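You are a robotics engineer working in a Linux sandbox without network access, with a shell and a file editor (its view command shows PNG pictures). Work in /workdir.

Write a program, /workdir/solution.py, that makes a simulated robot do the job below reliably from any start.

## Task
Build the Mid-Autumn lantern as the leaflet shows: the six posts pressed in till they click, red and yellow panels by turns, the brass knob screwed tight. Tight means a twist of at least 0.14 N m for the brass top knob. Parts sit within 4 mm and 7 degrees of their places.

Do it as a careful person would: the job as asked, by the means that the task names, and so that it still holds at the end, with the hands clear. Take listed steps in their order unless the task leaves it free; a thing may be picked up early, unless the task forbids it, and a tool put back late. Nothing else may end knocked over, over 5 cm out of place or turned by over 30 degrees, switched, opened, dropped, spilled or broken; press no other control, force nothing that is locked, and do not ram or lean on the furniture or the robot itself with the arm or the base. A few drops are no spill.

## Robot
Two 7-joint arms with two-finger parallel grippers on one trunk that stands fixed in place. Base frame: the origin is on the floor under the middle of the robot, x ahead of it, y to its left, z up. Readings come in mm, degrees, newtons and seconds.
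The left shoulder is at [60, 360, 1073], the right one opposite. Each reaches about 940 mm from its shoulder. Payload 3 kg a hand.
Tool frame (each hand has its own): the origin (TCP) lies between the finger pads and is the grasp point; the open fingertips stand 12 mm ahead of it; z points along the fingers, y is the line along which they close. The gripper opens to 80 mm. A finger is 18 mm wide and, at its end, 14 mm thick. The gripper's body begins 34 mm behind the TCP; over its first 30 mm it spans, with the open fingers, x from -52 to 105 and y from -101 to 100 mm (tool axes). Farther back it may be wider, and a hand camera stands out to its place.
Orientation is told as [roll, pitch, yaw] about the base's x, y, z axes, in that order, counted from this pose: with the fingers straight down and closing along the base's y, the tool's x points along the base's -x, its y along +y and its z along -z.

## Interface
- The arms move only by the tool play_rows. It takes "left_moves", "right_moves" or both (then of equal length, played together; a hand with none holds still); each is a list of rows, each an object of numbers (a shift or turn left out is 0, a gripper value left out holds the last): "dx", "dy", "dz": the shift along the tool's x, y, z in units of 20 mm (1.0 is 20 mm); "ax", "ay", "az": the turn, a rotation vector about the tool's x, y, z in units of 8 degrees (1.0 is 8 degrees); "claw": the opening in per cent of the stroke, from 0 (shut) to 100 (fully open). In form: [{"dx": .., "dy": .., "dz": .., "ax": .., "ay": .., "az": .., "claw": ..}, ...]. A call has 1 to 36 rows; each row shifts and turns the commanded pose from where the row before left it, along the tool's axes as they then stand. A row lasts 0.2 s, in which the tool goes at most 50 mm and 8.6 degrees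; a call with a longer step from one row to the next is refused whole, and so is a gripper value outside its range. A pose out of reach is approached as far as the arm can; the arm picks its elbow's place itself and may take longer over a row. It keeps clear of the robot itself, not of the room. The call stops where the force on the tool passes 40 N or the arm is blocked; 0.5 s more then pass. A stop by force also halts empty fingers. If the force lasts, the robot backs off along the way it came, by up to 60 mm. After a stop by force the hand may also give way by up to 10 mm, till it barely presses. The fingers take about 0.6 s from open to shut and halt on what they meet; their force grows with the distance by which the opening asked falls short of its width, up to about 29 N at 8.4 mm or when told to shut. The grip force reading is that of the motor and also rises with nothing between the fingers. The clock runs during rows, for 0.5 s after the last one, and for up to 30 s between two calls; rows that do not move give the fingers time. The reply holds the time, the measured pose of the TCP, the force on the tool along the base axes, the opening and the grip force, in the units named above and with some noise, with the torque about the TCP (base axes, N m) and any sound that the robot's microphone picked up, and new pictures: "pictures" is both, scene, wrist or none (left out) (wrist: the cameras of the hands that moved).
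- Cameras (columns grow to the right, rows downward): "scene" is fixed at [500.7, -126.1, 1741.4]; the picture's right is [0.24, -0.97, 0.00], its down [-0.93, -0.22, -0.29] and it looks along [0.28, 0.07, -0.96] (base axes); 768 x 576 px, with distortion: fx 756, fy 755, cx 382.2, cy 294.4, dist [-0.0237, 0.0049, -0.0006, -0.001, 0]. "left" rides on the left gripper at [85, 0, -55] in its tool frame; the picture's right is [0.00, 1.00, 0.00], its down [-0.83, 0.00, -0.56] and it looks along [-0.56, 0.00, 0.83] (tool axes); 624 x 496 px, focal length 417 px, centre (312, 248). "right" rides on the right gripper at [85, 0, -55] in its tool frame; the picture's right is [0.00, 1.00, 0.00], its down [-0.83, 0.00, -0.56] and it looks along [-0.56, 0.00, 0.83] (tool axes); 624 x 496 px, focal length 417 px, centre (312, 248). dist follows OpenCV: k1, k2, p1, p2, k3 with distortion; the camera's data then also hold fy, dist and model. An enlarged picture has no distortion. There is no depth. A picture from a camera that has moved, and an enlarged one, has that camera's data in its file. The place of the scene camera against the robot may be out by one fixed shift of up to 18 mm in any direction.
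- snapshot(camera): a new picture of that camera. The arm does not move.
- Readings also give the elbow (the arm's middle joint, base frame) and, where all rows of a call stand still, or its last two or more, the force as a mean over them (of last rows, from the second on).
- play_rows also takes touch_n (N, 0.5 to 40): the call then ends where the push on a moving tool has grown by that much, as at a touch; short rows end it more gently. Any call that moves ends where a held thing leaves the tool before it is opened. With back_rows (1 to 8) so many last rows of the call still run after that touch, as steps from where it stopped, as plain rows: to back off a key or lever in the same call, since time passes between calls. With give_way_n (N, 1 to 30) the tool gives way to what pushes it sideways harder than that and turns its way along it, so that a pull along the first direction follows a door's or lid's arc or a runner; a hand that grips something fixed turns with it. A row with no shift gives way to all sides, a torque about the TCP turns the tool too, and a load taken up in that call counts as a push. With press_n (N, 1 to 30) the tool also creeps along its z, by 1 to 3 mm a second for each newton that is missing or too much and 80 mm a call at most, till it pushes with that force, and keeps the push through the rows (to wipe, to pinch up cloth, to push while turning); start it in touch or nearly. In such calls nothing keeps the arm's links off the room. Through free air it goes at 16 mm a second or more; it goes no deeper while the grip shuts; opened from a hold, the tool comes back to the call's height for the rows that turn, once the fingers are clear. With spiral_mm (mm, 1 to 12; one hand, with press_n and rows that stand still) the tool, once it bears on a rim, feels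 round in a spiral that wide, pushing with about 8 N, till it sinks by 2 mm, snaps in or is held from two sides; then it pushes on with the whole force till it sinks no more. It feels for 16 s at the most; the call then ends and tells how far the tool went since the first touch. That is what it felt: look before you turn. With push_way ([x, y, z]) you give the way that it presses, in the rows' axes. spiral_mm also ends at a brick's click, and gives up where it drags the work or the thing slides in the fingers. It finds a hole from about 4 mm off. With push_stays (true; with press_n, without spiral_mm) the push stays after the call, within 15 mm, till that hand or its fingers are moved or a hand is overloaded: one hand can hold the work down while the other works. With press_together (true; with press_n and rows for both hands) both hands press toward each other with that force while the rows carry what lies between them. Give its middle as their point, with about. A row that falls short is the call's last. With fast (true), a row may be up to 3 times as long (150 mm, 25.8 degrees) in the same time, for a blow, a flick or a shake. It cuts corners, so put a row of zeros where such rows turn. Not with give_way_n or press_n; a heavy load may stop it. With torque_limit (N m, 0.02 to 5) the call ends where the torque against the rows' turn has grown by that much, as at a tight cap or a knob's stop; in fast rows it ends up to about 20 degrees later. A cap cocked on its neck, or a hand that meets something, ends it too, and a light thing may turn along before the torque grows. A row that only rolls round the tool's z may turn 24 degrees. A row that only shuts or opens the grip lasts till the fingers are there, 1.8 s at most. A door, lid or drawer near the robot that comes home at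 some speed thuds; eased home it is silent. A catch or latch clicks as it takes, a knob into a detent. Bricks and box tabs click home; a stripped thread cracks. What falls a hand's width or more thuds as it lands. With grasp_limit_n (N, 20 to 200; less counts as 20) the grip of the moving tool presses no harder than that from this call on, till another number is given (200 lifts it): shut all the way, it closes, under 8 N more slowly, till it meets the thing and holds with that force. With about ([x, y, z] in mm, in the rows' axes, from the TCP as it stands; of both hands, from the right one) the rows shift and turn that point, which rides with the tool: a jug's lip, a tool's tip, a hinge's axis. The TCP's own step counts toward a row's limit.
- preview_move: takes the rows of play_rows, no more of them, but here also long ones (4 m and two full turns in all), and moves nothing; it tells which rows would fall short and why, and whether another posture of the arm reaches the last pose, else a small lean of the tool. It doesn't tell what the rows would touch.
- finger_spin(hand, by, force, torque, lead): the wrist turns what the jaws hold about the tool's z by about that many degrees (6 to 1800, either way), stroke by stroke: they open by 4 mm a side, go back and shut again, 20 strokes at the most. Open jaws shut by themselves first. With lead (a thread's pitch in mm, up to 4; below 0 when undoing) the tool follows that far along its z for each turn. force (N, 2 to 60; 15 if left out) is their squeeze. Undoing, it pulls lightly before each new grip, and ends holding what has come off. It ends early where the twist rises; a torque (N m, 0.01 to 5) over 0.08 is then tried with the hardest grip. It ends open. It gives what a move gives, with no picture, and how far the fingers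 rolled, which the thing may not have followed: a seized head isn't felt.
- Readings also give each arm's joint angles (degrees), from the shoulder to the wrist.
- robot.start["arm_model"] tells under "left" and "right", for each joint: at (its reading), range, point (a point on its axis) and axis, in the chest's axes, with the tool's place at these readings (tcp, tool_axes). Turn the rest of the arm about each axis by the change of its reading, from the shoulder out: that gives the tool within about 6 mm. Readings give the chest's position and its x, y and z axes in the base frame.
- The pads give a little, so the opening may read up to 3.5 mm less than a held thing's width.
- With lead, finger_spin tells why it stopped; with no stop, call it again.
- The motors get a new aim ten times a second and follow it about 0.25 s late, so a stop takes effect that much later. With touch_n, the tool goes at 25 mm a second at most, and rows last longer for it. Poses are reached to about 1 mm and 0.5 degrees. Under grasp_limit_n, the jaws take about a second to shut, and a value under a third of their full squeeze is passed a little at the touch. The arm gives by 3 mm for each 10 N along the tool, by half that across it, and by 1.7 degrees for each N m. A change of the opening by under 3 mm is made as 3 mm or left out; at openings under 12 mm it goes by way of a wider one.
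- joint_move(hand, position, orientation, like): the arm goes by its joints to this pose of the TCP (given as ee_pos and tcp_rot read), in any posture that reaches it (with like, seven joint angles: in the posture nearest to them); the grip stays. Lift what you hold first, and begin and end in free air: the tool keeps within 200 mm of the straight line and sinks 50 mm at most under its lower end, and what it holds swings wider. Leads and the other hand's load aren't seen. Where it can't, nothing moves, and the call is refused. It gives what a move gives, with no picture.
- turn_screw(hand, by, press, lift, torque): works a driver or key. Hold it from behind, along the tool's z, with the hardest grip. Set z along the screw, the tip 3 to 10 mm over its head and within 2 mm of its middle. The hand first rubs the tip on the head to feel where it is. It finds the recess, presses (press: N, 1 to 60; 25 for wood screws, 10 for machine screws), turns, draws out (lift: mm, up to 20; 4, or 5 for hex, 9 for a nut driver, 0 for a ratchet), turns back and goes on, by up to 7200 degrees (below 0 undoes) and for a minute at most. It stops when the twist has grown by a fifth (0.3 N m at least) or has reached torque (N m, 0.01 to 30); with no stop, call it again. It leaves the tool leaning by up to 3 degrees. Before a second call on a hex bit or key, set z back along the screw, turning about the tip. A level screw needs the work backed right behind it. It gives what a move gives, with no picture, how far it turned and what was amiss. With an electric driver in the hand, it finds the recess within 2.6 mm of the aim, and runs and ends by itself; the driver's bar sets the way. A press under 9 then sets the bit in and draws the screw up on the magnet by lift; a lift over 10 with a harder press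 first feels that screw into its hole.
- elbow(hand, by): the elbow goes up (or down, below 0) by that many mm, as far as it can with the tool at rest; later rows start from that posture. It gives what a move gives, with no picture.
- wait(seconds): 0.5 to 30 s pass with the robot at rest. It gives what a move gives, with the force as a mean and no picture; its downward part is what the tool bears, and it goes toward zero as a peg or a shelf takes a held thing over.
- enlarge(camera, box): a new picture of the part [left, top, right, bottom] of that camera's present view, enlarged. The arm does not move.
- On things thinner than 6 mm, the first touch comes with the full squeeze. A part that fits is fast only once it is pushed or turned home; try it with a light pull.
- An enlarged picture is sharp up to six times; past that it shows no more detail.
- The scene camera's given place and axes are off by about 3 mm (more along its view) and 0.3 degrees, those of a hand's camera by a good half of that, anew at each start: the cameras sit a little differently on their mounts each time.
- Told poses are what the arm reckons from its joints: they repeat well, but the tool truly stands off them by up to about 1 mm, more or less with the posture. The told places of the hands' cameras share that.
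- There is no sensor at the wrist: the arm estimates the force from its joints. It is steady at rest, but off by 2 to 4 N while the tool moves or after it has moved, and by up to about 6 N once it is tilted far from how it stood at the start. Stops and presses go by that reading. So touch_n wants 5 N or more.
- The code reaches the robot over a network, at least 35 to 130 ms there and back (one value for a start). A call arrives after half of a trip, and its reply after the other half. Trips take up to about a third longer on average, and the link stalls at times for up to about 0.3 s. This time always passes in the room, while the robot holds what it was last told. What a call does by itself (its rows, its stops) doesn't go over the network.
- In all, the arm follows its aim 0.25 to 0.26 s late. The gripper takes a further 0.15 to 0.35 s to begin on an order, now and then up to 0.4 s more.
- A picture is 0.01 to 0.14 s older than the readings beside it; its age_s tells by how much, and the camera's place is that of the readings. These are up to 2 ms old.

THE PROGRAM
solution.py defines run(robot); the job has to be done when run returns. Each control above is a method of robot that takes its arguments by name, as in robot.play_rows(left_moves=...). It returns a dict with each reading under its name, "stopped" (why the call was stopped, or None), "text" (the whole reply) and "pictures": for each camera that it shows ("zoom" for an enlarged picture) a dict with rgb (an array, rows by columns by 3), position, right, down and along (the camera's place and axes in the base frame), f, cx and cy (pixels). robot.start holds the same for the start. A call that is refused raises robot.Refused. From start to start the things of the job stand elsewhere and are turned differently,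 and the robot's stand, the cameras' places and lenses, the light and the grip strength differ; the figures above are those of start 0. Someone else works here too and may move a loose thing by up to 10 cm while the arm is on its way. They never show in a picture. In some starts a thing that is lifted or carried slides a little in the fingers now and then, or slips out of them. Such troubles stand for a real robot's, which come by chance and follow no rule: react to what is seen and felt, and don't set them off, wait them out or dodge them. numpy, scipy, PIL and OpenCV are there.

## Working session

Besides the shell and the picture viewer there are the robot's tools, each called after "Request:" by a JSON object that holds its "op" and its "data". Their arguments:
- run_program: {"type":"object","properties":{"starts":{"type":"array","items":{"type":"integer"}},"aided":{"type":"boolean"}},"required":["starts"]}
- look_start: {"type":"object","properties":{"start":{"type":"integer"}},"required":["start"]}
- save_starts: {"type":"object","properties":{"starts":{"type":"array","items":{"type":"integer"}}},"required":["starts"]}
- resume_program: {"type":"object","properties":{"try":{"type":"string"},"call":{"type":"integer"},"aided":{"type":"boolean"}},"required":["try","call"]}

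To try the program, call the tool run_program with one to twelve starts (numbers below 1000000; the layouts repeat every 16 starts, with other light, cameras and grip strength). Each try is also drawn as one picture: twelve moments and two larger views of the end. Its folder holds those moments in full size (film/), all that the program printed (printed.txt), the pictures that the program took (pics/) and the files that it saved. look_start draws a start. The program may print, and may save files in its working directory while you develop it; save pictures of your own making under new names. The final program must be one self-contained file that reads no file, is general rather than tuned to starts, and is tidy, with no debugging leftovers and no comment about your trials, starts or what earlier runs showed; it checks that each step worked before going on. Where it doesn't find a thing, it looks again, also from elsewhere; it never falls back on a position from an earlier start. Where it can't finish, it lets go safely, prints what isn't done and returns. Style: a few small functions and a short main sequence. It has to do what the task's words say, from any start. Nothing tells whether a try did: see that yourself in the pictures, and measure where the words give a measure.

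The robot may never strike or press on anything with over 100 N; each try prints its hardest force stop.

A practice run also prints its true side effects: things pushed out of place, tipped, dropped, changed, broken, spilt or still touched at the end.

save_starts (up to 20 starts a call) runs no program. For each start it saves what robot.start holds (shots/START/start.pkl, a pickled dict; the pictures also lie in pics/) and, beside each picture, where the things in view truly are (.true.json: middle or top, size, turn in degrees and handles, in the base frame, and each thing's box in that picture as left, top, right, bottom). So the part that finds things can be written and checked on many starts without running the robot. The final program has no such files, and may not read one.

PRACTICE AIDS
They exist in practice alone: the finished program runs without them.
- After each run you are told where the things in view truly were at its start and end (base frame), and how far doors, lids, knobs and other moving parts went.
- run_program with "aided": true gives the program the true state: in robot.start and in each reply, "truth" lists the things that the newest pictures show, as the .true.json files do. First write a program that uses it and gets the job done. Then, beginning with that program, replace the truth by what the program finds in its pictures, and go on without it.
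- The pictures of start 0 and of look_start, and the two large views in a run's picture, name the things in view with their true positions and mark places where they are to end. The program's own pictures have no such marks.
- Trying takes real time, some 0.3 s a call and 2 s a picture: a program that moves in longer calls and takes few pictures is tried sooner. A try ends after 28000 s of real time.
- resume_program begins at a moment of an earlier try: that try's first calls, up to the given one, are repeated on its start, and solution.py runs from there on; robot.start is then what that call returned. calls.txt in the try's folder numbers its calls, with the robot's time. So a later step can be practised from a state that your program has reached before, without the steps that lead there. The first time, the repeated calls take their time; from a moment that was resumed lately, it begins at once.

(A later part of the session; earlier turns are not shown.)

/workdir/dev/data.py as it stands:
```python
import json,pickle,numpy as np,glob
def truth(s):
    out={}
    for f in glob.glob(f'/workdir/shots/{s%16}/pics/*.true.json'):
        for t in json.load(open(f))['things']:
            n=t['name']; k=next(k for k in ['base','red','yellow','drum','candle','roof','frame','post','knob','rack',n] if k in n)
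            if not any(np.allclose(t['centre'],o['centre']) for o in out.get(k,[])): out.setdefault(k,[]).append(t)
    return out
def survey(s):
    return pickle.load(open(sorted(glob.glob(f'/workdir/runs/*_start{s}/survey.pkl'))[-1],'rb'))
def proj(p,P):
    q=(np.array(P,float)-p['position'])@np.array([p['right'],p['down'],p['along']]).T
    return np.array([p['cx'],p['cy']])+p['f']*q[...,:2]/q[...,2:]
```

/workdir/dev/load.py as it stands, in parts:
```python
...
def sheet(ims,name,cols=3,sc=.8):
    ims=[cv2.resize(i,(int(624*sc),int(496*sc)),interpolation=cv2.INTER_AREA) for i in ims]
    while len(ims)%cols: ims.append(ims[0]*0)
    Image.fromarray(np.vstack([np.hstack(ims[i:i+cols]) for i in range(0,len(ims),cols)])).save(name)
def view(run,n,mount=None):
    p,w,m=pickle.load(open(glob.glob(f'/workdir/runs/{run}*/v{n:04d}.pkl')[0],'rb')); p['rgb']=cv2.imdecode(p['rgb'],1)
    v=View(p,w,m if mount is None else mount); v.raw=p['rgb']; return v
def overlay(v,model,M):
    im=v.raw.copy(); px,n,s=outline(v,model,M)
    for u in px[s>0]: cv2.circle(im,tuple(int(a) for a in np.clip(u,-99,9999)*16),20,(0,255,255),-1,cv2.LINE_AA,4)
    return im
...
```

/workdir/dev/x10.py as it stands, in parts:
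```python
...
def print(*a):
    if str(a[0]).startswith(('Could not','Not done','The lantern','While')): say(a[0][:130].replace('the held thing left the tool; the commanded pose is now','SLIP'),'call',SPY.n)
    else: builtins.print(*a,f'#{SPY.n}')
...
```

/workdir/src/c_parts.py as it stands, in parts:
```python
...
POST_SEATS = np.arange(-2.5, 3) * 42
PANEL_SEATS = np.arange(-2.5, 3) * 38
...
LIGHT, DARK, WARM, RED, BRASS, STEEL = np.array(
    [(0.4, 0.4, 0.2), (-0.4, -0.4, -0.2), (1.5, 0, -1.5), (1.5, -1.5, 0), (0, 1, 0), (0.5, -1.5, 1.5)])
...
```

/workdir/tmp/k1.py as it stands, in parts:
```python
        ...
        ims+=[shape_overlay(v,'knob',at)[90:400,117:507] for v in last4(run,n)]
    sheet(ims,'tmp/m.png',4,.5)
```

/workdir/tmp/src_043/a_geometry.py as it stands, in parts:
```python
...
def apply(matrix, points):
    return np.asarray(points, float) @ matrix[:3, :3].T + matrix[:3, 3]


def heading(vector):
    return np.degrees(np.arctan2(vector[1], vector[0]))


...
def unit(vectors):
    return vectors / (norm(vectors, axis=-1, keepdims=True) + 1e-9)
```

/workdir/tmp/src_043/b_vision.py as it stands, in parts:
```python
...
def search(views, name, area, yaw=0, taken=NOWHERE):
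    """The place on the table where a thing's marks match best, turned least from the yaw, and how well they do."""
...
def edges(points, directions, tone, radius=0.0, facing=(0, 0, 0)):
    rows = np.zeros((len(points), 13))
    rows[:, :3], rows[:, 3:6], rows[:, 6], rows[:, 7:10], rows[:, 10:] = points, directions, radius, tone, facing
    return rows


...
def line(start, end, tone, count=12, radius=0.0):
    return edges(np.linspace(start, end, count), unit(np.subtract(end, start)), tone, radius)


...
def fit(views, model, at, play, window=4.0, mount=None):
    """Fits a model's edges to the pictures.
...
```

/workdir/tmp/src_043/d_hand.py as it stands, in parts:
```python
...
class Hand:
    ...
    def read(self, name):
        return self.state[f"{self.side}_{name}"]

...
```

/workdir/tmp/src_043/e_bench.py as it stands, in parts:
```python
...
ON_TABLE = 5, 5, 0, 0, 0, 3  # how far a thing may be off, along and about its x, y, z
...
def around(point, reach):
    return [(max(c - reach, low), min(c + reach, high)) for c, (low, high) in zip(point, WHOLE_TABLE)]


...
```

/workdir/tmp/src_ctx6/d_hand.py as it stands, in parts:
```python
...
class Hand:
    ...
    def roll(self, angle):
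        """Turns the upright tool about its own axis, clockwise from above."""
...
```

```bash
cd /workdir && ls runs/043_start80 | head -30; ls runs/043_start80 | wc -l; cat dev/load.py; cat dev/hooks.py; cat dev/x10.py; df -h /workdir | tail -1
```

```text
calls.txt
f0016.jpg
f0018.jpg
f0020.jpg
f0022.jpg
f0026.jpg
f0034.jpg
f0035.jpg
f0045.jpg
f0046.jpg
f0051.jpg
f0060.jpg
f0061.jpg
f0071.jpg
f0072.jpg
f0076.jpg
f0135.jpg
f0137.jpg
f0139.jpg
f0141.jpg
f0146.jpg
f0154.jpg
f0155.jpg
f0169.jpg
f0170.jpg
f0174.jpg
f0182.jpg
f0183.jpg
f0198.jpg
f0203.jpg
226
import glob,sys
sys.path.insert(0,'/workdir/dev')
from data import *
from PIL import Image
for f in sorted(glob.glob('/workdir/src/[a-y]_*.py')): exec(compile(open(f).read(),f,'exec'))
def dots_(view,rgb,P,col=(0,255,255),r=1):
    for u in view.pixels(np.array(P,float)): cv2.circle(rgb,tuple(int(a) for a in np.clip(u,-99,9999)*16),int(r*16),col,-1,cv2.LINE_AA,4)
def sheet(ims,name,cols=3,sc=.8):
    ims=[cv2.resize(i,(int(624*sc),int(496*sc)),interpolation=cv2.INTER_AREA) for i in ims]
    while len(ims)%cols: ims.append(ims[0]*0)
    Image.fromarray(np.vstack([np.hstack(ims[i:i+cols]) for i in range(0,len(ims),cols)])).save(name)
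def view(run,n,mount=None):
    p,w,m=pickle.load(open(glob.glob(f'/workdir/runs/{run}*/v{n:04d}.pkl')[0],'rb')); p['rgb']=cv2.imdecode(p['rgb'],1)
    v=View(p,w,m if mount is None else mount); v.raw=p['rgb']; return v
def overlay(v,model,M):
    im=v.raw.copy(); px,n,s=outline(v,model,M)
    for u in px[s>0]: cv2.circle(im,tuple(int(a) for a in np.clip(u,-99,9999)*16),20,(0,255,255),-1,cv2.LINE_AA,4)
    return im
def rpy(M): return Rotation.from_matrix(M[:3,:3]).as_euler('xyz',degrees=True)
np.set_printoptions(precision=2, suppress=True, linewidth=200, legacy='1.25')
def surv_views(s):
    sv=survey(s); w={}
    out=[]
    for i,(h,p) in enumerate(sv):
        k=i//2; w.setdefault(k,table_colour(p)); v=View(p,w[k],np.zeros(6)); v.raw=p['rgb']; out.append(v)
    return out
class FakeRobot:
    start={f'{s}_{k}':v for s,y in(('left',450),('right',-450)) for k,v in(('ee_pos',[480,y,1080]),('tcp_rot',[0,0,0]),('gripper_width',80),('joint angles',[0]*7))}

import re
def handstate(run,n):
    last=None
    for l in open(glob.glob(f'/workdir/runs/{run}*/log.txt')[0]):
        m=re.match(r'(\d+) (\w) play_rows.* t[\d.]+ (\[.*?\]) (\[.*?\]).* w([\d.]+)',l)
        if m and int(m[1])<n: last=tool([*eval(m[3]),*eval(m[4])[::-1]]),float(m[5])
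    return last
def fingers_at(H,w): return apply(H, np.vstack([grid(*np.linspace(low, high, 5).T) for low, high in hand_boxes(w)[:6]]))
import pickle, time
from PIL import Image
np.set_printoptions(precision=2, suppress=True, linewidth=200, legacy='1.25')
class Spy:
    """dev only: numbers the calls, logs them, keeps the pictures"""
    def __init__(s, robot, first=0): s.r, s.start, s.Refused, s.n = robot, robot.start, robot.Refused, first; s.drop=None; s.log=open('log.txt','w'); globals()['SPY']=s
    def __getattr__(s, name):
        def call(**k):
            t=time.time(); cut=False
            if s.drop is not None and name=='play_rows':   # practice only: let the part fall at a chosen row
                key=next(a for a in k if 'moves' in a); rows=k[key]
                if len(rows)>8 and s.armed():
                    w=s.last[key[:-6]+'_gripper_width']; i=min(s.drop,len(rows)-1)
                    k[key]=[dict(x) for x in rows[:i+3]]+[{'claw':0},{},{}]; k[key][i]['claw']=(w+4)/.8; cut=True; s.drop=None
            r = getattr(s.r, name)(**k); s.n += 1
            if cut: r['stopped']='the held thing left the tool (practice drop)'
            h = 'left' if 'left_moves' in k or 'left' in (k.get('hand'), k.get('camera')) else 'right'
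            opts = {a: b for a, b in k.items() if 'moves' not in a}
            if name in ('snapshot','enlarge'):
                for p in r['pictures'].values(): p['n']=s.n
                line=str([a for a in r if a not in('pictures','text')])+str(r.get(h+'_ee_pos',''))
            elif name=='preview_move': line=r['text'][:150].replace('\n',' ')
            else: line = f"t{r['time']} {r[h+'_ee_pos']} {r[h+'_tcp_rot']} F{r[h+'_wrist_force']} w{r[h+'_gripper_width']} g{r[h+'_gripper_force']} q{r[h+'_joint angles']} {(r['stopped'] or '')[:110]} {r.get('heard','')}"
            if r.get('truth') and name in ('snapshot','enlarge'):
                with open('truth.txt','a') as f: f.write(f"{s.n} {r['truth']}\n")
            s.log.write(f"{s.n} {h[0]} {name} {len(k.get(h+'_moves',[]))} {opts} {line} [{time.time()-t:.1f}s]\n"); s.log.flush(); s.last=r if 'time' in r else s.__dict__.get('last')
            return r
        return call
_View = View
class View(_View):
    def __init__(s, picture, white, mount):
        super().__init__(picture, white, mount); s.raw = picture['rgb']; s.n = picture.get('n',0)
        pickle.dump((dict(picture, rgb=cv2.imencode('.png',picture['rgb'])[1]), white, mount.copy()), open(f'v{s.n:04d}.pkl', 'wb'))
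_fit = fit
def fit(views, model, at, *a, **k):
    out, agree = _fit(views, model, at, *a, **k)
    for v in views:
        im = v.raw.copy(); px, _, sc = outline(v, model, out)
        for u in px[sc > 0]: cv2.circle(im, tuple(int(c) for c in np.clip(u,-99,9999) * 16), 20, (0, 255, 255), -1, cv2.LINE_AA, 4)
        cv2.putText(im, f'{v.n} {agree:.2f}', (5, 490), 0, 0.8, (255, 255, 255), 2)
        Image.fromarray(im).save(f'f{v.n:04d}.jpg', quality=88)
    SPY.log.write(f'   fit {[v.n for v in views]} {out[:3,3]} rpy{Rotation.from_matrix(out[:3,:3]).as_euler("xyz",degrees=True)} moved{out[:3,3]-at[:3,3]} agree {agree:.2f}\n')
    return out, agree
def dump(bench, name='bench'):
    d={k:v for k,v in bench.__dict__.items() if k not in('left','right','hands')}
    d['holds_tried']=[tuple(h) for h in d['holds_tried']]
    hands=[{k:v for k,v in h.__dict__.items() if k not in('robot','state')} for h in bench.hands]
    for h in hands:
        if h['last_pick']: r,c=h['last_pick']; h['last_pick']=(tuple(r.hold),*r[2:]),c
    pickle.dump(dict(n=SPY.n, bench=d, hands=hands), open(name+'.pkl','wb'))
def restore(robot, d):
    bench = Bench(Spy(robot, d['n'])); bench.__dict__.update(d['bench'])
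    for h, s in zip(bench.hands, d['hands']): h.__dict__.update(s)
    bench.holds_tried=[Hold(*h) for h in bench.holds_tried]
    for h in bench.hands:
        if h.last_pick: (hold,*r),c=h.last_pick; h.last_pick=Plan(h,Hold(*hold),*r),c
    return bench

def save(bench,i):
    try: dump(bench,f's{i}')
    except Exception as e: print('save failed',repr(e))
import contextlib,sys,traceback,builtins
OUT=sys.stdout; FIRST=0; LAST=99; START=None; ONLY=None
def say(*a): builtins.print(*a); builtins.print(*a,file=OUT)
def print(*a):
    if str(a[0]).startswith(('Could not','Not done','The lantern','While')): say(a[0][:130].replace('the held thing left the tool; the commanded pose is now','SLIP'),'call',SPY.n)
    else: builtins.print(*a,f'#{SPY.n}')
_persist,_recover,_run,_Bench=persist,recover,run,Bench
def recover(bench): save(bench,f't{SPY.n}'); _recover(bench); save(bench,f'r{SPY.n}')
def before(bench,i): pass
def persist(bench,title,*a):
    i=list(itertools.chain(*stages(bench))).index(title)
    if not FIRST<=i<=LAST or ONLY and i not in ONLY: return True
    print('==',i,title,'call',SPY.n,'t',max(h.state['time'] for h in bench.hands)); save(bench,i); before(bench,i)
    return _persist(bench,title,*a)
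def job(bench):
    globals()['Bench']=lambda robot: bench
    with open('full.txt','w',buffering=1) as f, contextlib.redirect_stdout(f):
        try: _run(SPY)
        except Exception: say(traceback.format_exc()[-600:])
def run(robot): job(restore(robot,pickle.loads(START)) if START else Bench(Spy(robot)))
/dev/vda        252G  7.3G   74G   9% /
```

```bash
cd /workdir && cat tmp/h1.py; cat tmp/par.sh; cat dev/sub.py; cat dev/resume.py; ls shots | head -100 | tr '\n' ' '; ls dev
```

```text
exec(open('dev/load.py').read())
import time,io,contextlib
C=pickle.load(open('tmp/cases.pkl','rb'))
for i in [int(a) for a in sys.argv[1:]]:
    run,name,ns,t,dump=C[i]; vs=[view(run,n) for n in ns]; b=Bench(FakeRobot()); d=pickle.load(open(f'runs/{run}/{dump}.pkl','rb'))['bench']; b.things=d['things']
    if 'lying knob' in b.things: b.things['knob']=None,b.things.pop('lying knob')[1]@place(-9.5,0,11,pitch=90)
    last=d['lost'][name]; cloud=b.cloud(); out=[]
    for k in range(3):
        with contextlib.redirect_stdout(io.StringIO()): at,s=hunt(vs,name,around(last[:3,3],220),cloud)
        c=apply(at,(0,0,BULK[kind(name)][:,2].max()/2)); cloud=np.vstack([cloud,bulk(name,at)])
        if norm(c-t['centre'])<25: out.append(f'*{s:.2f} {(c-t["centre"]).round().astype(int)} tilt {tilt(at):.0f}/{t["tilt"]}'); break
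        T=[x for l in open(f'runs/{run}/truth.txt') if int(l.split(' ',1)[0]) in ns for x in eval(l.split(' ',1)[1]) if kind(name) in x['name'] and 'rack' not in x['name']]
        other=min(norm(c-x['centre']) for x in T)
        out.append(f'other {s:.2f}' if other<6 else f'FALSE {s:.2f} z{c[2]:.0f} t{tilt(at):.0f} d{other:.0f}')
    print(i,name,*out,sep=' ',flush=True)
# par.sh script a b c ... : splits the arguments over two processes
export OMP_NUM_THREADS=1 OPENBLAS_NUM_THREADS=1; s=$1; shift; A=(); B=(); i=0
for x in "$@"; do if ((i++%2)); then B+=($x); else A+=($x); fi; done
timeout 570 python $s ${A[@]} > tmp/pa.txt 2>&1 & timeout 570 python $s ${B[@]} > tmp/pb.txt 2>&1; wait; cat tmp/pa.txt tmp/pb.txt | sort -s -n -k1,1
def sub(p,*pairs):
    p=p if '/' in p else __import__('glob').glob(f'/workdir/src/{p}*.py')[0]
    s=open(p).read()
    for a,b in pairs:
        assert s.count(a)==1,(p,s.count(a),a)
        s=s.replace(a,b)
    open(p,'w').write(s)
# resume.py run_start:dump:FIRST:LAST ... [extra .py files] : builds a dev solution that goes on from the matching dump; prints the call numbers
import sys,pickle,glob,subprocess
import numpy as np
exec(open('/workdir/src/a_geometry.py').read()); states=[]
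for arg in [a for a in sys.argv[1:] if ':' in a]:
    key,name,first,last=arg.split(':'); run,start=key.split('_'); path=glob.glob(f'/workdir/runs/{run}_*{start}*/{name}.pkl')[0]; d=pickle.load(open(path,'rb')); b=d['bench']
    if 'unsure' not in b:
        b['unsure']={'knob'}
        for k,v in b['lost'].items(): b['things'][k]=None,v
        b['lost']={k.replace('lying ','') for k in b['lost']}; b['holds_tried']=[]; b['upset']=name[1] in 'tl'
        if 'lying knob' in b['things']: c,at=b['things'].pop('lying knob'); b['things']['knob']=c,at@place(-9.5,0,11,pitch=90)
        lp=b.pop('last_pick')
        for h in d['hands']:
            h['pose']=np.r_[h['pose'],0]; h['last_pick']=None
            if lp and lp[0][0]==h['side']: (s,hold,p,q),c=lp; h['last_pick']=(hold[:6],111,np.r_[p,0],np.r_[q,0]),c
    states.append((np.r_[d['hands'][0]['pose'][:3],d['hands'][1]['pose'][:3]].tolist(),pickle.dumps(d),int(first),int(last))); print('resume',path.split('/')[3],'call',d['n'])
open('/workdir/tmp/state.py','w').write(f'''STATES={states!r}
def run(robot):
    global FIRST,LAST
    _,d,FIRST,LAST=min(STATES,key=lambda s:norm(np.r_[robot.start['left_ee_pos'],robot.start['right_ee_pos']]-s[0])); job(restore(robot,pickle.loads(d)))
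''')
subprocess.run(['python','dev/build.py','dev/hooks.py','src/z_main.py','dev/x10.py','tmp/state.py',*[a for a in sys.argv[1:] if ':' not in a]])
0 1 10 11 12 13 14 15 2 3 4 5 6 7 8 9 build.py
cases.py
data.py
dry.py
dryall.sh
dryfall.py
e1.py
e2.py
e3.py
e4.py
e5.py
final.py
findall.py
hooks.py
lg.sh
lib0.py
load.py
meas.py
mont.py
pics.py
reachmap.py
resume.py
show.py
showsurv.py
sub.py
views.py
x1.py
x10.py
x11.py
x12.py
x13.py
x14.py
x15.py
x16.py
x2.py
x3.py
x4.py
x5.py
x6.py
x7.py
x8.py
x9.py
```

```bash
cd /workdir && ls runs/043_start80 | grep -v -E '^(f|v)[0-9]{4}' | tr '\n' ' '; echo; cat runs/043_start80/printed.txt | head; ls shots/0/pics; python - <<'E'
import json
t=json.load(open('shots/0/pics/000_scene.true.json'))
print(str(t)[:1500])
E
head -30 runs/043_start80/full.txt; cat dev/data.py
```

```text
calls.txt film film.png full.txt log.txt pics printed.txt s0.pkl s1.pkl s10.pkl s11.pkl s12.pkl s13.pkl s14.pkl s15.pkl s16.pkl s17.pkl s18.pkl s19.pkl s2.pkl s20.pkl s3.pkl s4.pkl s5.pkl s6.pkl s7.pkl s8.pkl s9.pkl solution.py 
The lantern is built. call 689
000_left.json
000_left.png
000_left.true.json
000_right.json
000_right.png
000_right.true.json
000_scene.json
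000_scene.png
000_scene.true.json
{'time_s': 0.0, 'things': [{'name': 'lantern base', 'centre': [824.0, -41.0, 822.0], 'size': [166.0, 144.0, 204.0], 'yaw': -94.0, 'tilt': 0, 'foot_top_z': [720.0, 924.0], 'box': [314, 231, 427, 344]}, {'name': 'red silk panel', 'centre': [626.0, -97.0, 790.0], 'size': [48.0, 4.0, 116.0], 'yaw': 9.0, 'tilt': 1, 'foot_top_z': [732.0, 848.0], 'box': [372, 402, 379, 452]}, {'name': 'yellow silk panel', 'centre': [644.0, -207.0, 790.0], 'size': [48.0, 4.0, 116.0], 'yaw': 9.0, 'tilt': 1, 'foot_top_z': [732.0, 848.0], 'box': [460, 408, 472, 458]}, {'name': 'red silk panel', 'centre': [632.0, -132.0, 790.0], 'size': [48.0, 4.0, 116.0], 'yaw': 9.0, 'tilt': 1, 'foot_top_z': [732.0, 848.0], 'box': [401, 404, 408, 454]}, {'name': 'shadow drum', 'centre': [664.0, 267.0, 759.0], 'size': [54.0, 54.0, 79.0], 'yaw': 13.0, 'tilt': 0, 'foot_top_z': [720.0, 799.0], 'box': [99, 314, 146, 357]}, {'name': 'yellow silk panel', 'centre': [650.0, -244.0, 790.0], 'size': [48.0, 4.0, 116.0], 'yaw': 9.0, 'tilt': 1, 'foot_top_z': [732.0, 848.0], 'box': [489, 410, 504, 461]}, {'name': 'red silk panel', 'centre': [638.0, -169.0, 790.0], 'size': [48.0, 4.0, 116.0], 'yaw': 9.0, 'tilt': 1, 'foot_top_z': [732.0, 848.0], 'box': [431, 406, 440, 457]}, {'name': 'yellow silk panel', 'centre': [657.0, -284.0, 790.0], 'size': [48.0, 4.0, 116.0], 'yaw': 9.0, 'tilt': 1, 'foot_top_z': [732.0, 848.0], 'box': [520, 413, 540, 462]}, {'name': 'green lantern roof', 'centre': [805.0, 195.0, 741.0], 'size': [158.0, 158.0, 42.0
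== 0 find the parts call 0 t 0.0 #0
base [822.5 -41.8] 0.971670070898288 #14
frame [654.3  76.3] 0.9993326222455061 #14
roof [806.2 197. ] 0.8749602883000354 #14
post rack [ 755.  -302.5] 0.9508997642012808 #14
panel rack [ 640.  -186.8] 0.7775701601401808 #14
drum [665.7 268.8] 0.9345617728168462 #14
candle [673.8 193.2] 0.8447702437017558 #14
== 1 check the left camera call 14 t 20.2 #14
left mount [-1.11 -3.23  0.78  0.02 -0.17 -0.14] 0.9045138888888888 [654.68  74.89 720.06] -30.058851771824614 #22
== 2 put on the candle call 22 t 36.4 #22
plan candle left [ 0 79  0 45 16 20  0  0] [6.7, 3.8] [ 673.8  193.2  799.  -135.5   45.     0. ] [ 822.5  -41.8  841.  -168.7   45.     0. ] #24
   measured candle 0.8 [0.51 1.   0.  ] #26
picked candle 16.9 [ 0.15 -0.42  0.72] #30
   measured candle 0.83 [-0.55 -0.33  1.96] #34
   measured base 1.0 [-0.18  1.03  0.  ] #35
   steered [ 0.31 -0.05] #40
   short 0.36295616680536114 [-0.3, -0.3, 1.3] #42
   measured base 0.95 [ 0.06 -0.34  0.  ] #45
   measured candle 0.82 [-0.89  0.25  0.  ] #46
== 3 put on the drum call 46 t 79.1 #46
plan drum left [ 0 84  0 45 15 20  0  0] [6.7, 3.8] [665.7 268.8 804.   74.5  45.    0. ] [ 822.78  -41.16  846.   -169.35   45.      0.  ] #48
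   measured drum 0.88 [-2.63  1.21  0.  ] #51
picked drum 13.1 [ 0.12  0.24 -0.45] #55
   measured drum 1.0 [ 0.07 -0.09  0.66] #60
   measured base 0.92 [-0.3  -0.25  0.  ] #61
   steered [0.2  0.14] #66
   short -0.3359724709114289 [-2.7, -0.1, 2.2] #68
   measured base 0.94 [-1.06 -0.11  0.  ] #71
   measured drum 0.69 [0.28 0.18 0.  ] #72
import json,pickle,numpy as np,glob
def truth(s):
    out={}
    for f in glob.glob(f'/workdir/shots/{s%16}/pics/*.true.json'):
        for t in json.load(open(f))['things']:
            n=t['name']; k=next(k for k in ['base','red','yellow','drum','candle','roof','frame','post','knob','rack',n] if k in n)
            if not any(np.allclose(t['centre'],o['centre']) for o in out.get(k,[])): out.setdefault(k,[]).append(t)
    return out
def survey(s):
    return pickle.load(open(sorted(glob.glob(f'/workdir/runs/*_start{s}/survey.pkl'))[-1],'rb'))
def proj(p,P):
    q=(np.array(P,float)-p['position'])@np.array([p['right'],p['down'],p['along']]).T
    return np.array([p['cx'],p['cy']])+p['f']*q[...,:2]/q[...,2:]
```

```bash
cd /workdir && cat > tmp/r1.py <<'E'
exec(open('dev/load.py').read())
for s in [int(a) for a in sys.argv[1:]]:
    run=f'043_start{s}'; T=truth(s); d=pickle.load(open(f'runs/{run}/s6.pkl','rb')); th=d['bench']['things']
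    mounts={h['side']:h['mount'] for h in d['hands']}
    ns=sorted(int(f[-8:-4]) for f in glob.glob(f'runs/{run}/v*.pkl'))[:4]
    vs=[view(run,n,mounts[h]) for n,h in zip(ns,('right','right','left','left'))]
    out=[]
    for rack,keys,seats in (('panel rack',('red','yellow'),PANEL_SEATS),('post rack',('post',),POST_SEATS)):
        P=np.array([t['centre'] for k in keys for t in T.get(k,[])])
        def err(at):
            if not len(P): return None
            L=apply(inv(at),P); e=np.c_[L[:,0],[y-seats[np.argmin(abs(seats-y))] for y in L[:,1]]]
            return f'{e.mean(0).round(1)} max{abs(e).max(0).round(1)}'
        a=th[rack][1]; b,sc=search(vs,rack,around(a[:3,3],25),heading(a[:,0]))
        out.append(f'{rack[:4]} {err(a)} -> {err(b)} {sc:.2f}')
    print(s,*out,sep=' | ')
E
bash tmp/par.sh tmp/r1.py 80 81 82 83 84 85 86 87 88 89 90 91
```

```text
80 | pane [ 0.8 -2.2] max[1.4 4.1] -> [ 1.1 -0.5] max[3.7 2.4] 0.79 | post [ 4.4 -4.6] max[6.5 4.7] -> [ 2.7 -0.4] max[6.  0.4] 0.94
81 | pane [ 2.1 -0.6] max[2.1 2.2] -> [2.2 0.8] max[3.1 1.9] 0.80 | post [-0.6  2.3] max[1.  2.7] -> [0.6 3. ] max[1.1 3.4] 0.95
82 | pane [3.2 1.6] max[4.  2.8] -> [2.9 0.8] max[3.7 2. ] 0.82 | post [-0.1  3.1] max[1.3 3.4] -> [-0.9  2.3] max[1.3 2.7] 0.97
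83 | pane [2.  0.4] max[4.7 1.3] -> [ 4.2 -0.1] max[4.8 1.7] 0.85 | post [-1.  -2.8] max[2.  3.1] -> [-2.1 -3.8] max[3.1 4. ] 0.95
84 | pane [0.9 2.7] max[2.7 3.6] -> [ 2.9 -1.3] max[3.5 2.8] 0.79 | post [-0.1  2.3] max[2.1 2.7] -> [-0.7  0.2] max[1.6 0.6] 0.94
85 | pane [ 2. -3.] max[3.8 4.3] -> [ 2.7 -1.1] max[4.5 2.4] 0.80 | post [ 1.7 -4.5] max[1.9 4.8] -> [-0.5  1.3] max[1.3 1.6] 0.92
86 | pane [ 2.4 -3.3] max[3.5 5.1] -> [ 1.4 -2.9] max[4.5 4.7] 0.80 | post [ 1.4 -3.2] max[1.4 3.2] -> [ 1.4 -5.7] max[1.4 5.7] 0.96
87 | pane [-0.6 -1.8] max[2.1 3.2] -> [ 1.4 -1.8] max[2.8 3.2] 0.82 | post [-2.5  4.8] max[3.3 4.8] -> [-2.7  2.9] max[3.2 2.9] 0.95
88 | pane [2.1 2.3] max[2.9 3.4] -> [0.8 0.5] max[2.7 1.6] 0.80 | post [ 1.3 -1.2] max[2.5 1.8] -> [ 0.9 -4.3] max[2.1 4.8] 0.95
89 | pane [3.4 0.5] max[6.1 1.6] -> [1.5 0.2] max[2.2 1.5] 0.82 | post [ 2.4 -3.6] max[6.5 3.7] -> [-0.9  1. ] max[2.9 1.1] 0.95
90 | pane [2.8 1.3] max[3.2 2.3] -> [2.5 0.2] max[3.8 1.5] 0.77 | post [-0.1  1.5] max[1.1 1.5] -> [ 0.6 -4.1] max[0.7 4.1] 0.95
91 | pane [-0.4  1.3] max[1.6 2.3] -> [ 1.8 -0.9] max[3.6 2.6] 0.81 | post [ 0.7 -1.3] max[1.5 1.7] -> [ 1.5 -3.4] max[2.2 3.8] 0.97
```

```bash
cd /workdir && cat > tmp/r2.py <<'E'
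exec(open('dev/load.py').read())
def board(x, y, tone):
    corners = np.array([(x, -y, 0), (x, y, 0), (-x, y, 0), (-x, -y, 0)])
    return np.vstack([edges(np.linspace(a, b, 14)[1:-1] + (0, 0, 6 - 6 * side), unit(b - a), tone, facing=side * (a + b))
                      for a, b in zip(corners, np.roll(corners, -1, 0)) for side in (1, -1)])
ims=[]
for s in [int(a) for a in sys.argv[1:]]:
    run=f'043_start{s}'; T=truth(s); d=pickle.load(open(f'runs/{run}/s6.pkl','rb')); th=d['bench']['things']
    ns=sorted(int(f[-8:-4]) for f in glob.glob(f'runs/{run}/v*.pkl'))[:4]
    vs=[view(run,n) for n in ns]
    out=[]
    for rack,keys,seats,M in (('panel rack',('red','yellow'),PANEL_SEATS,board(35,114,WARM)),('post rack',('post',),POST_SEATS,board(22,127,WARM))):
        P=np.array([t['centre'] for k in keys for t in T.get(k,[])])
        def err(at):
            if not len(P): return None
            L=apply(inv(at),P); e=np.c_[L[:,0],[y-seats[np.argmin(abs(seats-y))] for y in L[:,1]]]
            return f'{e.mean(0).round(1)} max{abs(e).max(0).round(1)}'
        a=th[rack][1]; b,sc=fit(vs,M,a,ON_TABLE,7)
        out.append(f'{rack[:4]} {err(a)} -> {err(b)} {sc:.2f}')
        if s in (80,86): ims.append(overlay(vs[0],M,b))
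    print(s,*out,sep=' | ')
if ims: sheet(ims,'tmp/m.png',2,1.2)
E
bash tmp/par.sh tmp/r2.py 80 81 82 83 84 85 86 87 88 89 90 91
```

```text
80 | pane [ 0.8 -2.2] max[1.4 4.1] -> [2.4 0.8] max[2.6 1.9] 0.29 | post [ 4.4 -4.6] max[6.5 4.7] -> [1.4 2.1] max[1.4 2.2] 0.40
81 | pane [ 2.1 -0.6] max[2.1 2.2] -> [-1.7  1.3] max[2.3 2.4] 0.41 | post [-0.6  2.3] max[1.  2.7] -> [-3.   3.2] max[3.7 3.6] 0.26
82 | pane [3.2 1.6] max[4.  2.8] -> [-1.8  1.8] max[2.8 3. ] 0.35 | post [-0.1  3.1] max[1.3 3.4] -> [-4.6  4.5] max[4.9 4.8] 0.41
83 | pane [2.  0.4] max[4.7 1.3] -> [-2.   0.1] max[2.7 1.4] 0.34 | post [-1.  -2.8] max[2.  3.1] -> [-3.1  2.2] max[3.6 2.5] 0.38
84 | pane [0.9 2.7] max[2.7 3.6] -> [-0.8  3.3] max[1.8 4.2] 0.16 | post [-0.1  2.3] max[2.1 2.7] -> [-4.   2.4] max[4.6 2.8] 0.23
85 | pane [ 2. -3.] max[3.8 4.3] -> [ 0.1 -0.5] max[0.9 1.9] 0.26 | post [ 1.7 -4.5] max[1.9 4.8] -> [-1.1 -0.6] max[2.6 0.9] 0.27
86 | pane [ 2.4 -3.3] max[3.5 5.1] -> [-1.7 -0.9] max[2.1 2.6] 0.32 | post [ 1.4 -3.2] max[1.4 3.2] -> [-1.6  2. ] max[1.8 2. ] 0.32
87 | pane [-0.6 -1.8] max[2.1 3.2] -> [-3.2  0.9] max[3.4 2. ] 0.36 | post [-2.5  4.8] max[3.3 4.8] -> [-3.9  3.8] max[4.9 3.8] 0.42
88 | pane [2.1 2.3] max[2.9 3.4] -> [-1.9  3.6] max[2.5 4.7] 0.38 | post [ 1.3 -1.2] max[2.5 1.8] -> [-3.2  5.6] max[3.6 6. ] 0.35
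89 | pane [3.4 0.5] max[6.1 1.6] -> [ 1.6 -0.4] max[2.1 2.1] 0.35 | post [ 2.4 -3.6] max[6.5 3.7] -> [-1.2 -0.4] max[1.7 0.5] 0.28
90 | pane [2.8 1.3] max[3.2 2.3] -> [-0.3  2.9] max[1.1 3.9] 0.39 | post [-0.1  1.5] max[1.1 1.5] -> [-3.4  5.6] max[3.5 5.6] 0.40
91 | pane [-0.4  1.3] max[1.6 2.3] -> [-3.7  2.7] max[4.4 3.7] 0.31 | post [ 0.7 -1.3] max[1.5 1.7] -> [-5.1  0.4] max[5.5 0.7] 0.33
```

View /workdir/tmp/m.png

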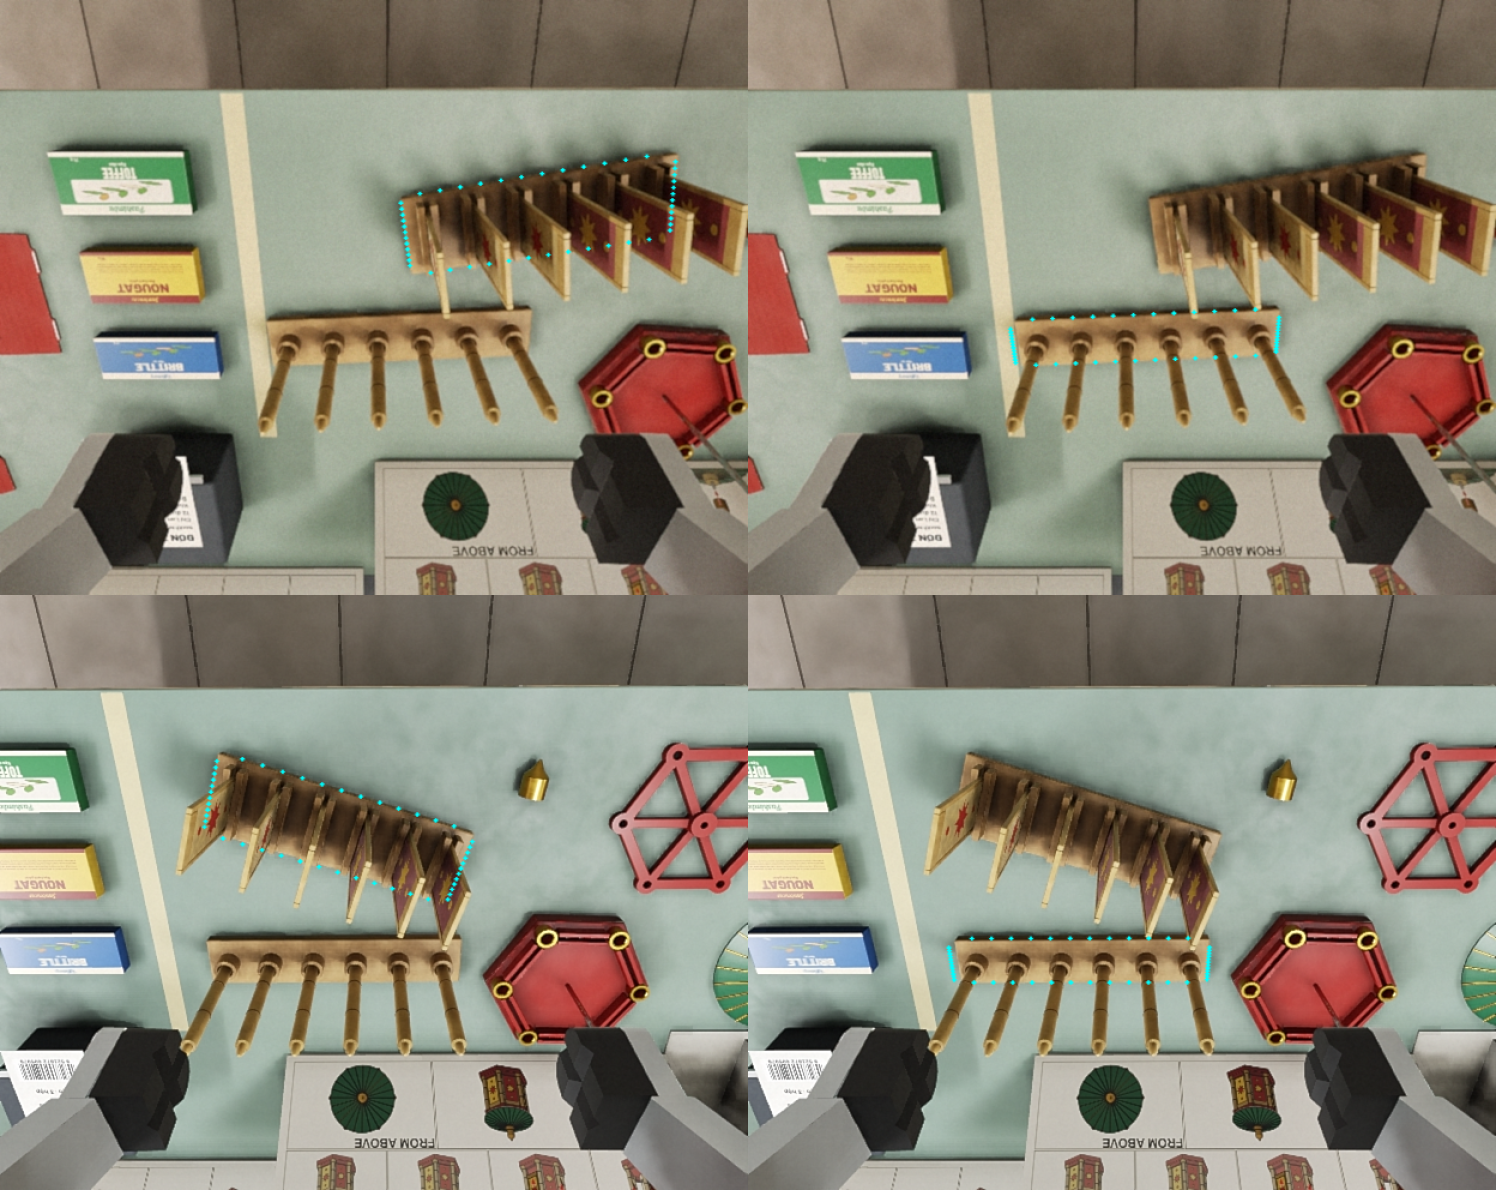

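```bash
cd /workdir && cat > tmp/r2.py <<'E'
exec(open('dev/load.py').read())
def board(x, y, tone=WARM):
    corners = np.array([(x, -y, 0), (x, y, 0), (-x, y, 0), (-x, -y, 0)])
    return np.vstack([edges(np.linspace(a, b, 14)[1:-1] + (0, 0, 6 - 6 * side), unit(b - a), tone, facing=side * (a + b))
                      for a, b in zip(corners, np.roll(corners, -1, 0)) for side in (1, -1)])
for s in [int(a) for a in sys.argv[1:]]:
    run=f'043_start{s}'; T=truth(s); d=pickle.load(open(f'runs/{run}/s6.pkl','rb')); th=d['bench']['things']
    mounts={h['side']:h['mount'] for h in d['hands']}
    ns=sorted(int(f[-8:-4]) for f in glob.glob(f'runs/{run}/v*.pkl'))[:4]
    vs=[view(run,n,mounts[h]) for n,h in zip(ns,('right','right','left','left'))]
    out=[]
    for rack,keys,seats,Ms in (('panel rack',('red','yellow'),PANEL_SEATS,[board(35,114),board(36,114),board(36,115),board(35,115)]),('post rack',('post',),POST_SEATS,[board(22,127),board(22,125),board(20,125),board(21,126)])):
        P=np.array([t['centre'] for k in keys for t in T.get(k,[])])
        def err(at):
            L=apply(inv(at),P); e=np.c_[L[:,0],[y-seats[np.argmin(abs(seats-y))] for y in L[:,1]]]
            return f'{e.mean(0).round(1)} max{abs(e).max(0).round(1)}'
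        a=th[rack][1]; R=[fit(vs,M,a,ON_TABLE,7) for M in Ms]; b,sc=max(R,key=lambda r:r[1])
        out.append(f'{rack[:4]} {err(b)} {np.array([r[1] for r in R])}')
    print(s,*out,sep=' | ')
E
bash tmp/par.sh tmp/r2.py 80 81 82 83 84 85 86 87 88 89 90 91
```

```text
80 | pane [ 0.1 -0.2] max[0.3 2.2] [0.44 0.4  0.43 0.44] | post [-0.9 -0.4] max[1.1 0.5] [0.44 0.49 0.35 0.35]
81 | pane [-2.4  1. ] max[2.8 2.2] [0.42 0.45 0.5  0.49] | post [-3.5  0.4] max[3.9 0.8] [0.47 0.59 0.63 0.61]
82 | pane [-3.   1.4] max[3.1 2.7] [0.37 0.35 0.45 0.45] | post [-4.2  1.2] max[4.5 1.6] [0.36 0.41 0.51 0.5 ]
83 | pane [-3.7  0.7] max[4.3 1.5] [0.33 0.32 0.4  0.35] | post [-5.2 -0.1] max[5.7 0.3] [0.36 0.46 0.49 0.44]
84 | pane [-0.5  0.4] max[0.9 1.3] [0.31 0.27 0.42 0.44] | post [-4.6  0.7] max[4.9 1.1] [0.42 0.56 0.66 0.49]
85 | pane [-0.8  1. ] max[1.  1.7] [0.44 0.4  0.4  0.44] | post [-3.3 -1.4] max[3.5 1.7] [0.24 0.37 0.31 0.29]
86 | pane [-1.7 -0.6] max[2.3 2.4] [0.26 0.28 0.23 0.31] | post [-3.3 -2.6] max[3.5 2.6] [0.3  0.44 0.31 0.33]
87 | pane [-3.   1.9] max[3.5 3. ] [0.27 0.29 0.35 0.31] | post [-3.7  1. ] max[4.2 1. ] [0.42 0.51 0.54 0.5 ]
88 | pane [-2.6  0.5] max[2.9 1.6] [0.36 0.37 0.41 0.42] | post [-4.  -0.1] max[4.3 0.6] [0.38 0.4  0.27 0.33]
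89 | pane [-1.4  0.6] max[1.5 1.6] [0.36 0.34 0.42 0.46] | post [-3.3 -0.9] max[3.6 1. ] [0.36 0.39 0.33 0.27]
90 | pane [-0.5  0.6] max[0.9 1.7] [0.35 0.33 0.31 0.31] | post [-3.7  1.2] max[3.7 1.3] [0.5  0.57 0.58 0.59]
91 | pane [-3.1  1.2] max[4.1 2.2] [0.38 0.38 0.4  0.4 ] | post [-3.4  1.3] max[3.9 1.6] [0.48 0.54 0.36 0.42]
```

```bash
cd /workdir && cat > tmp/r2.py <<'E'
exec(open('dev/load.py').read())
def board(x, y, tone=WARM):
    corners = [(x, -y, 12), (x, y, 12), (-x, y, 12), (-x, -y, 12)]
    return np.vstack([line(corners[i - 1], corners[i], tone) for i in range(4)])
for s in [int(a) for a in sys.argv[1:]]:
    run=f'043_start{s}'; T=truth(s); d=pickle.load(open(f'runs/{run}/s6.pkl','rb')); th=d['bench']['things']
    mounts={h['side']:h['mount'] for h in d['hands']}
    ns=sorted(int(f[-8:-4]) for f in glob.glob(f'runs/{run}/v*.pkl'))[:4]
    vs=[view(run,n,mounts[h]) for n,h in zip(ns,('right','right','left','left'))]; v0=[view(run,n) for n in ns]
    out=[]
    for rack,keys,seats,M in (('panel rack',('red','yellow'),PANEL_SEATS,board(35,115)),('post rack',('post',),POST_SEATS,board(22,125))):
        P=np.array([t['centre'] for k in keys for t in T.get(k,[])])
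        def err(at):
            L=apply(inv(at),P); e=np.c_[L[:,0],[y-seats[np.argmin(abs(seats-y))] for y in L[:,1]]]
            return f'{e.mean(0).round(1)} max{abs(e).max().round(1)}'
        a=th[rack][1]
        for V in (v0,vs):
            b,sc=fit(V,M,a,ON_TABLE,7); out.append(f'{rack[:4]} {err(b)} {sc:.2f}')
    print(s,*out,sep=' | ')
E
bash tmp/par.sh tmp/r2.py 80 81 82 83 84 85 86 87 88 89 90 91
```

```text
80 | pane [ 4.5 -0.6] max4.8 0.53 | pane [ 2.  -0.4] max2.3 0.51 | post [ 2.6 -1.5] max5.3 0.35 | post [ 5.  -1.5] max5.1 0.44
81 | pane [ 1.6 -0.7] max2.4 0.40 | pane [1.8 0.4] max2.0 0.39 | post [ 4.1 -1.8] max4.7 0.42 | post [3.6 0.1] max4.1 0.61
82 | pane [1.  2.2] max3.4 0.60 | pane [1.  1.3] max2.5 0.57 | post [4.4 1.5] max4.8 0.60 | post [3.8 1. ] max4.1 0.56
83 | pane [2.2 0.7] max2.6 0.51 | pane [1.5 0.1] max1.7 0.50 | post [3.5 0.3] max3.8 0.61 | post [ 3.  -0.1] max3.5 0.59
84 | pane [0.8 3.6] max4.5 0.44 | pane [1.2 0.5] max1.7 0.52 | post [0.8 1.3] max2.4 0.36 | post [3.4 0.4] max3.6 0.63
85 | pane [ 1.8 -2.5] max3.8 0.52 | pane [ 1.1 -0.6] max2.0 0.50 | post [ 4.6 -2.8] max5.0 0.47 | post [ 3.3 -1.4] max3.5 0.59
86 | pane [ 1.1 -2.7] max4.5 0.41 | pane [ 1.7 -3.3] max5.1 0.40 | post [ 0.8 -3.4] max3.4 0.47 | post [ 3.  -2.7] max3.4 0.47
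87 | pane [-0.7  1.7] max2.8 0.38 | pane [0.1 0.9] max2.0 0.54 | post [ 2.4 -1.3] max2.7 0.40 | post [2.9 0.7] max3.2 0.48
88 | pane [0.9 2.2] max3.3 0.52 | pane [0.5 0.1] max1.2 0.48 | post [3.2 1.9] max3.6 0.37 | post [-0.5 -0.4] max2.9 0.34
89 | pane [ 4.1 -0.1] max4.5 0.39 | pane [ 1.3 -0.1] max1.8 0.48 | post [ 3.3 -2.1] max6.0 0.44 | post [ 3.3 -1.1] max3.8 0.52
90 | pane [ 1.2 -0.5] max2.3 0.39 | pane [ 0.9 -0.8] max2.5 0.37 | post [4.2 1.5] max4.2 0.44 | post [ 3.1 -0.4] max3.1 0.60
91 | pane [-0.3  0.5] max1.5 0.35 | pane [ 1.2 -1.4] max3.2 0.43 | post [1.6 2. ] max2.5 0.57 | post [ 2.8 -1.7] max3.3 0.39
```

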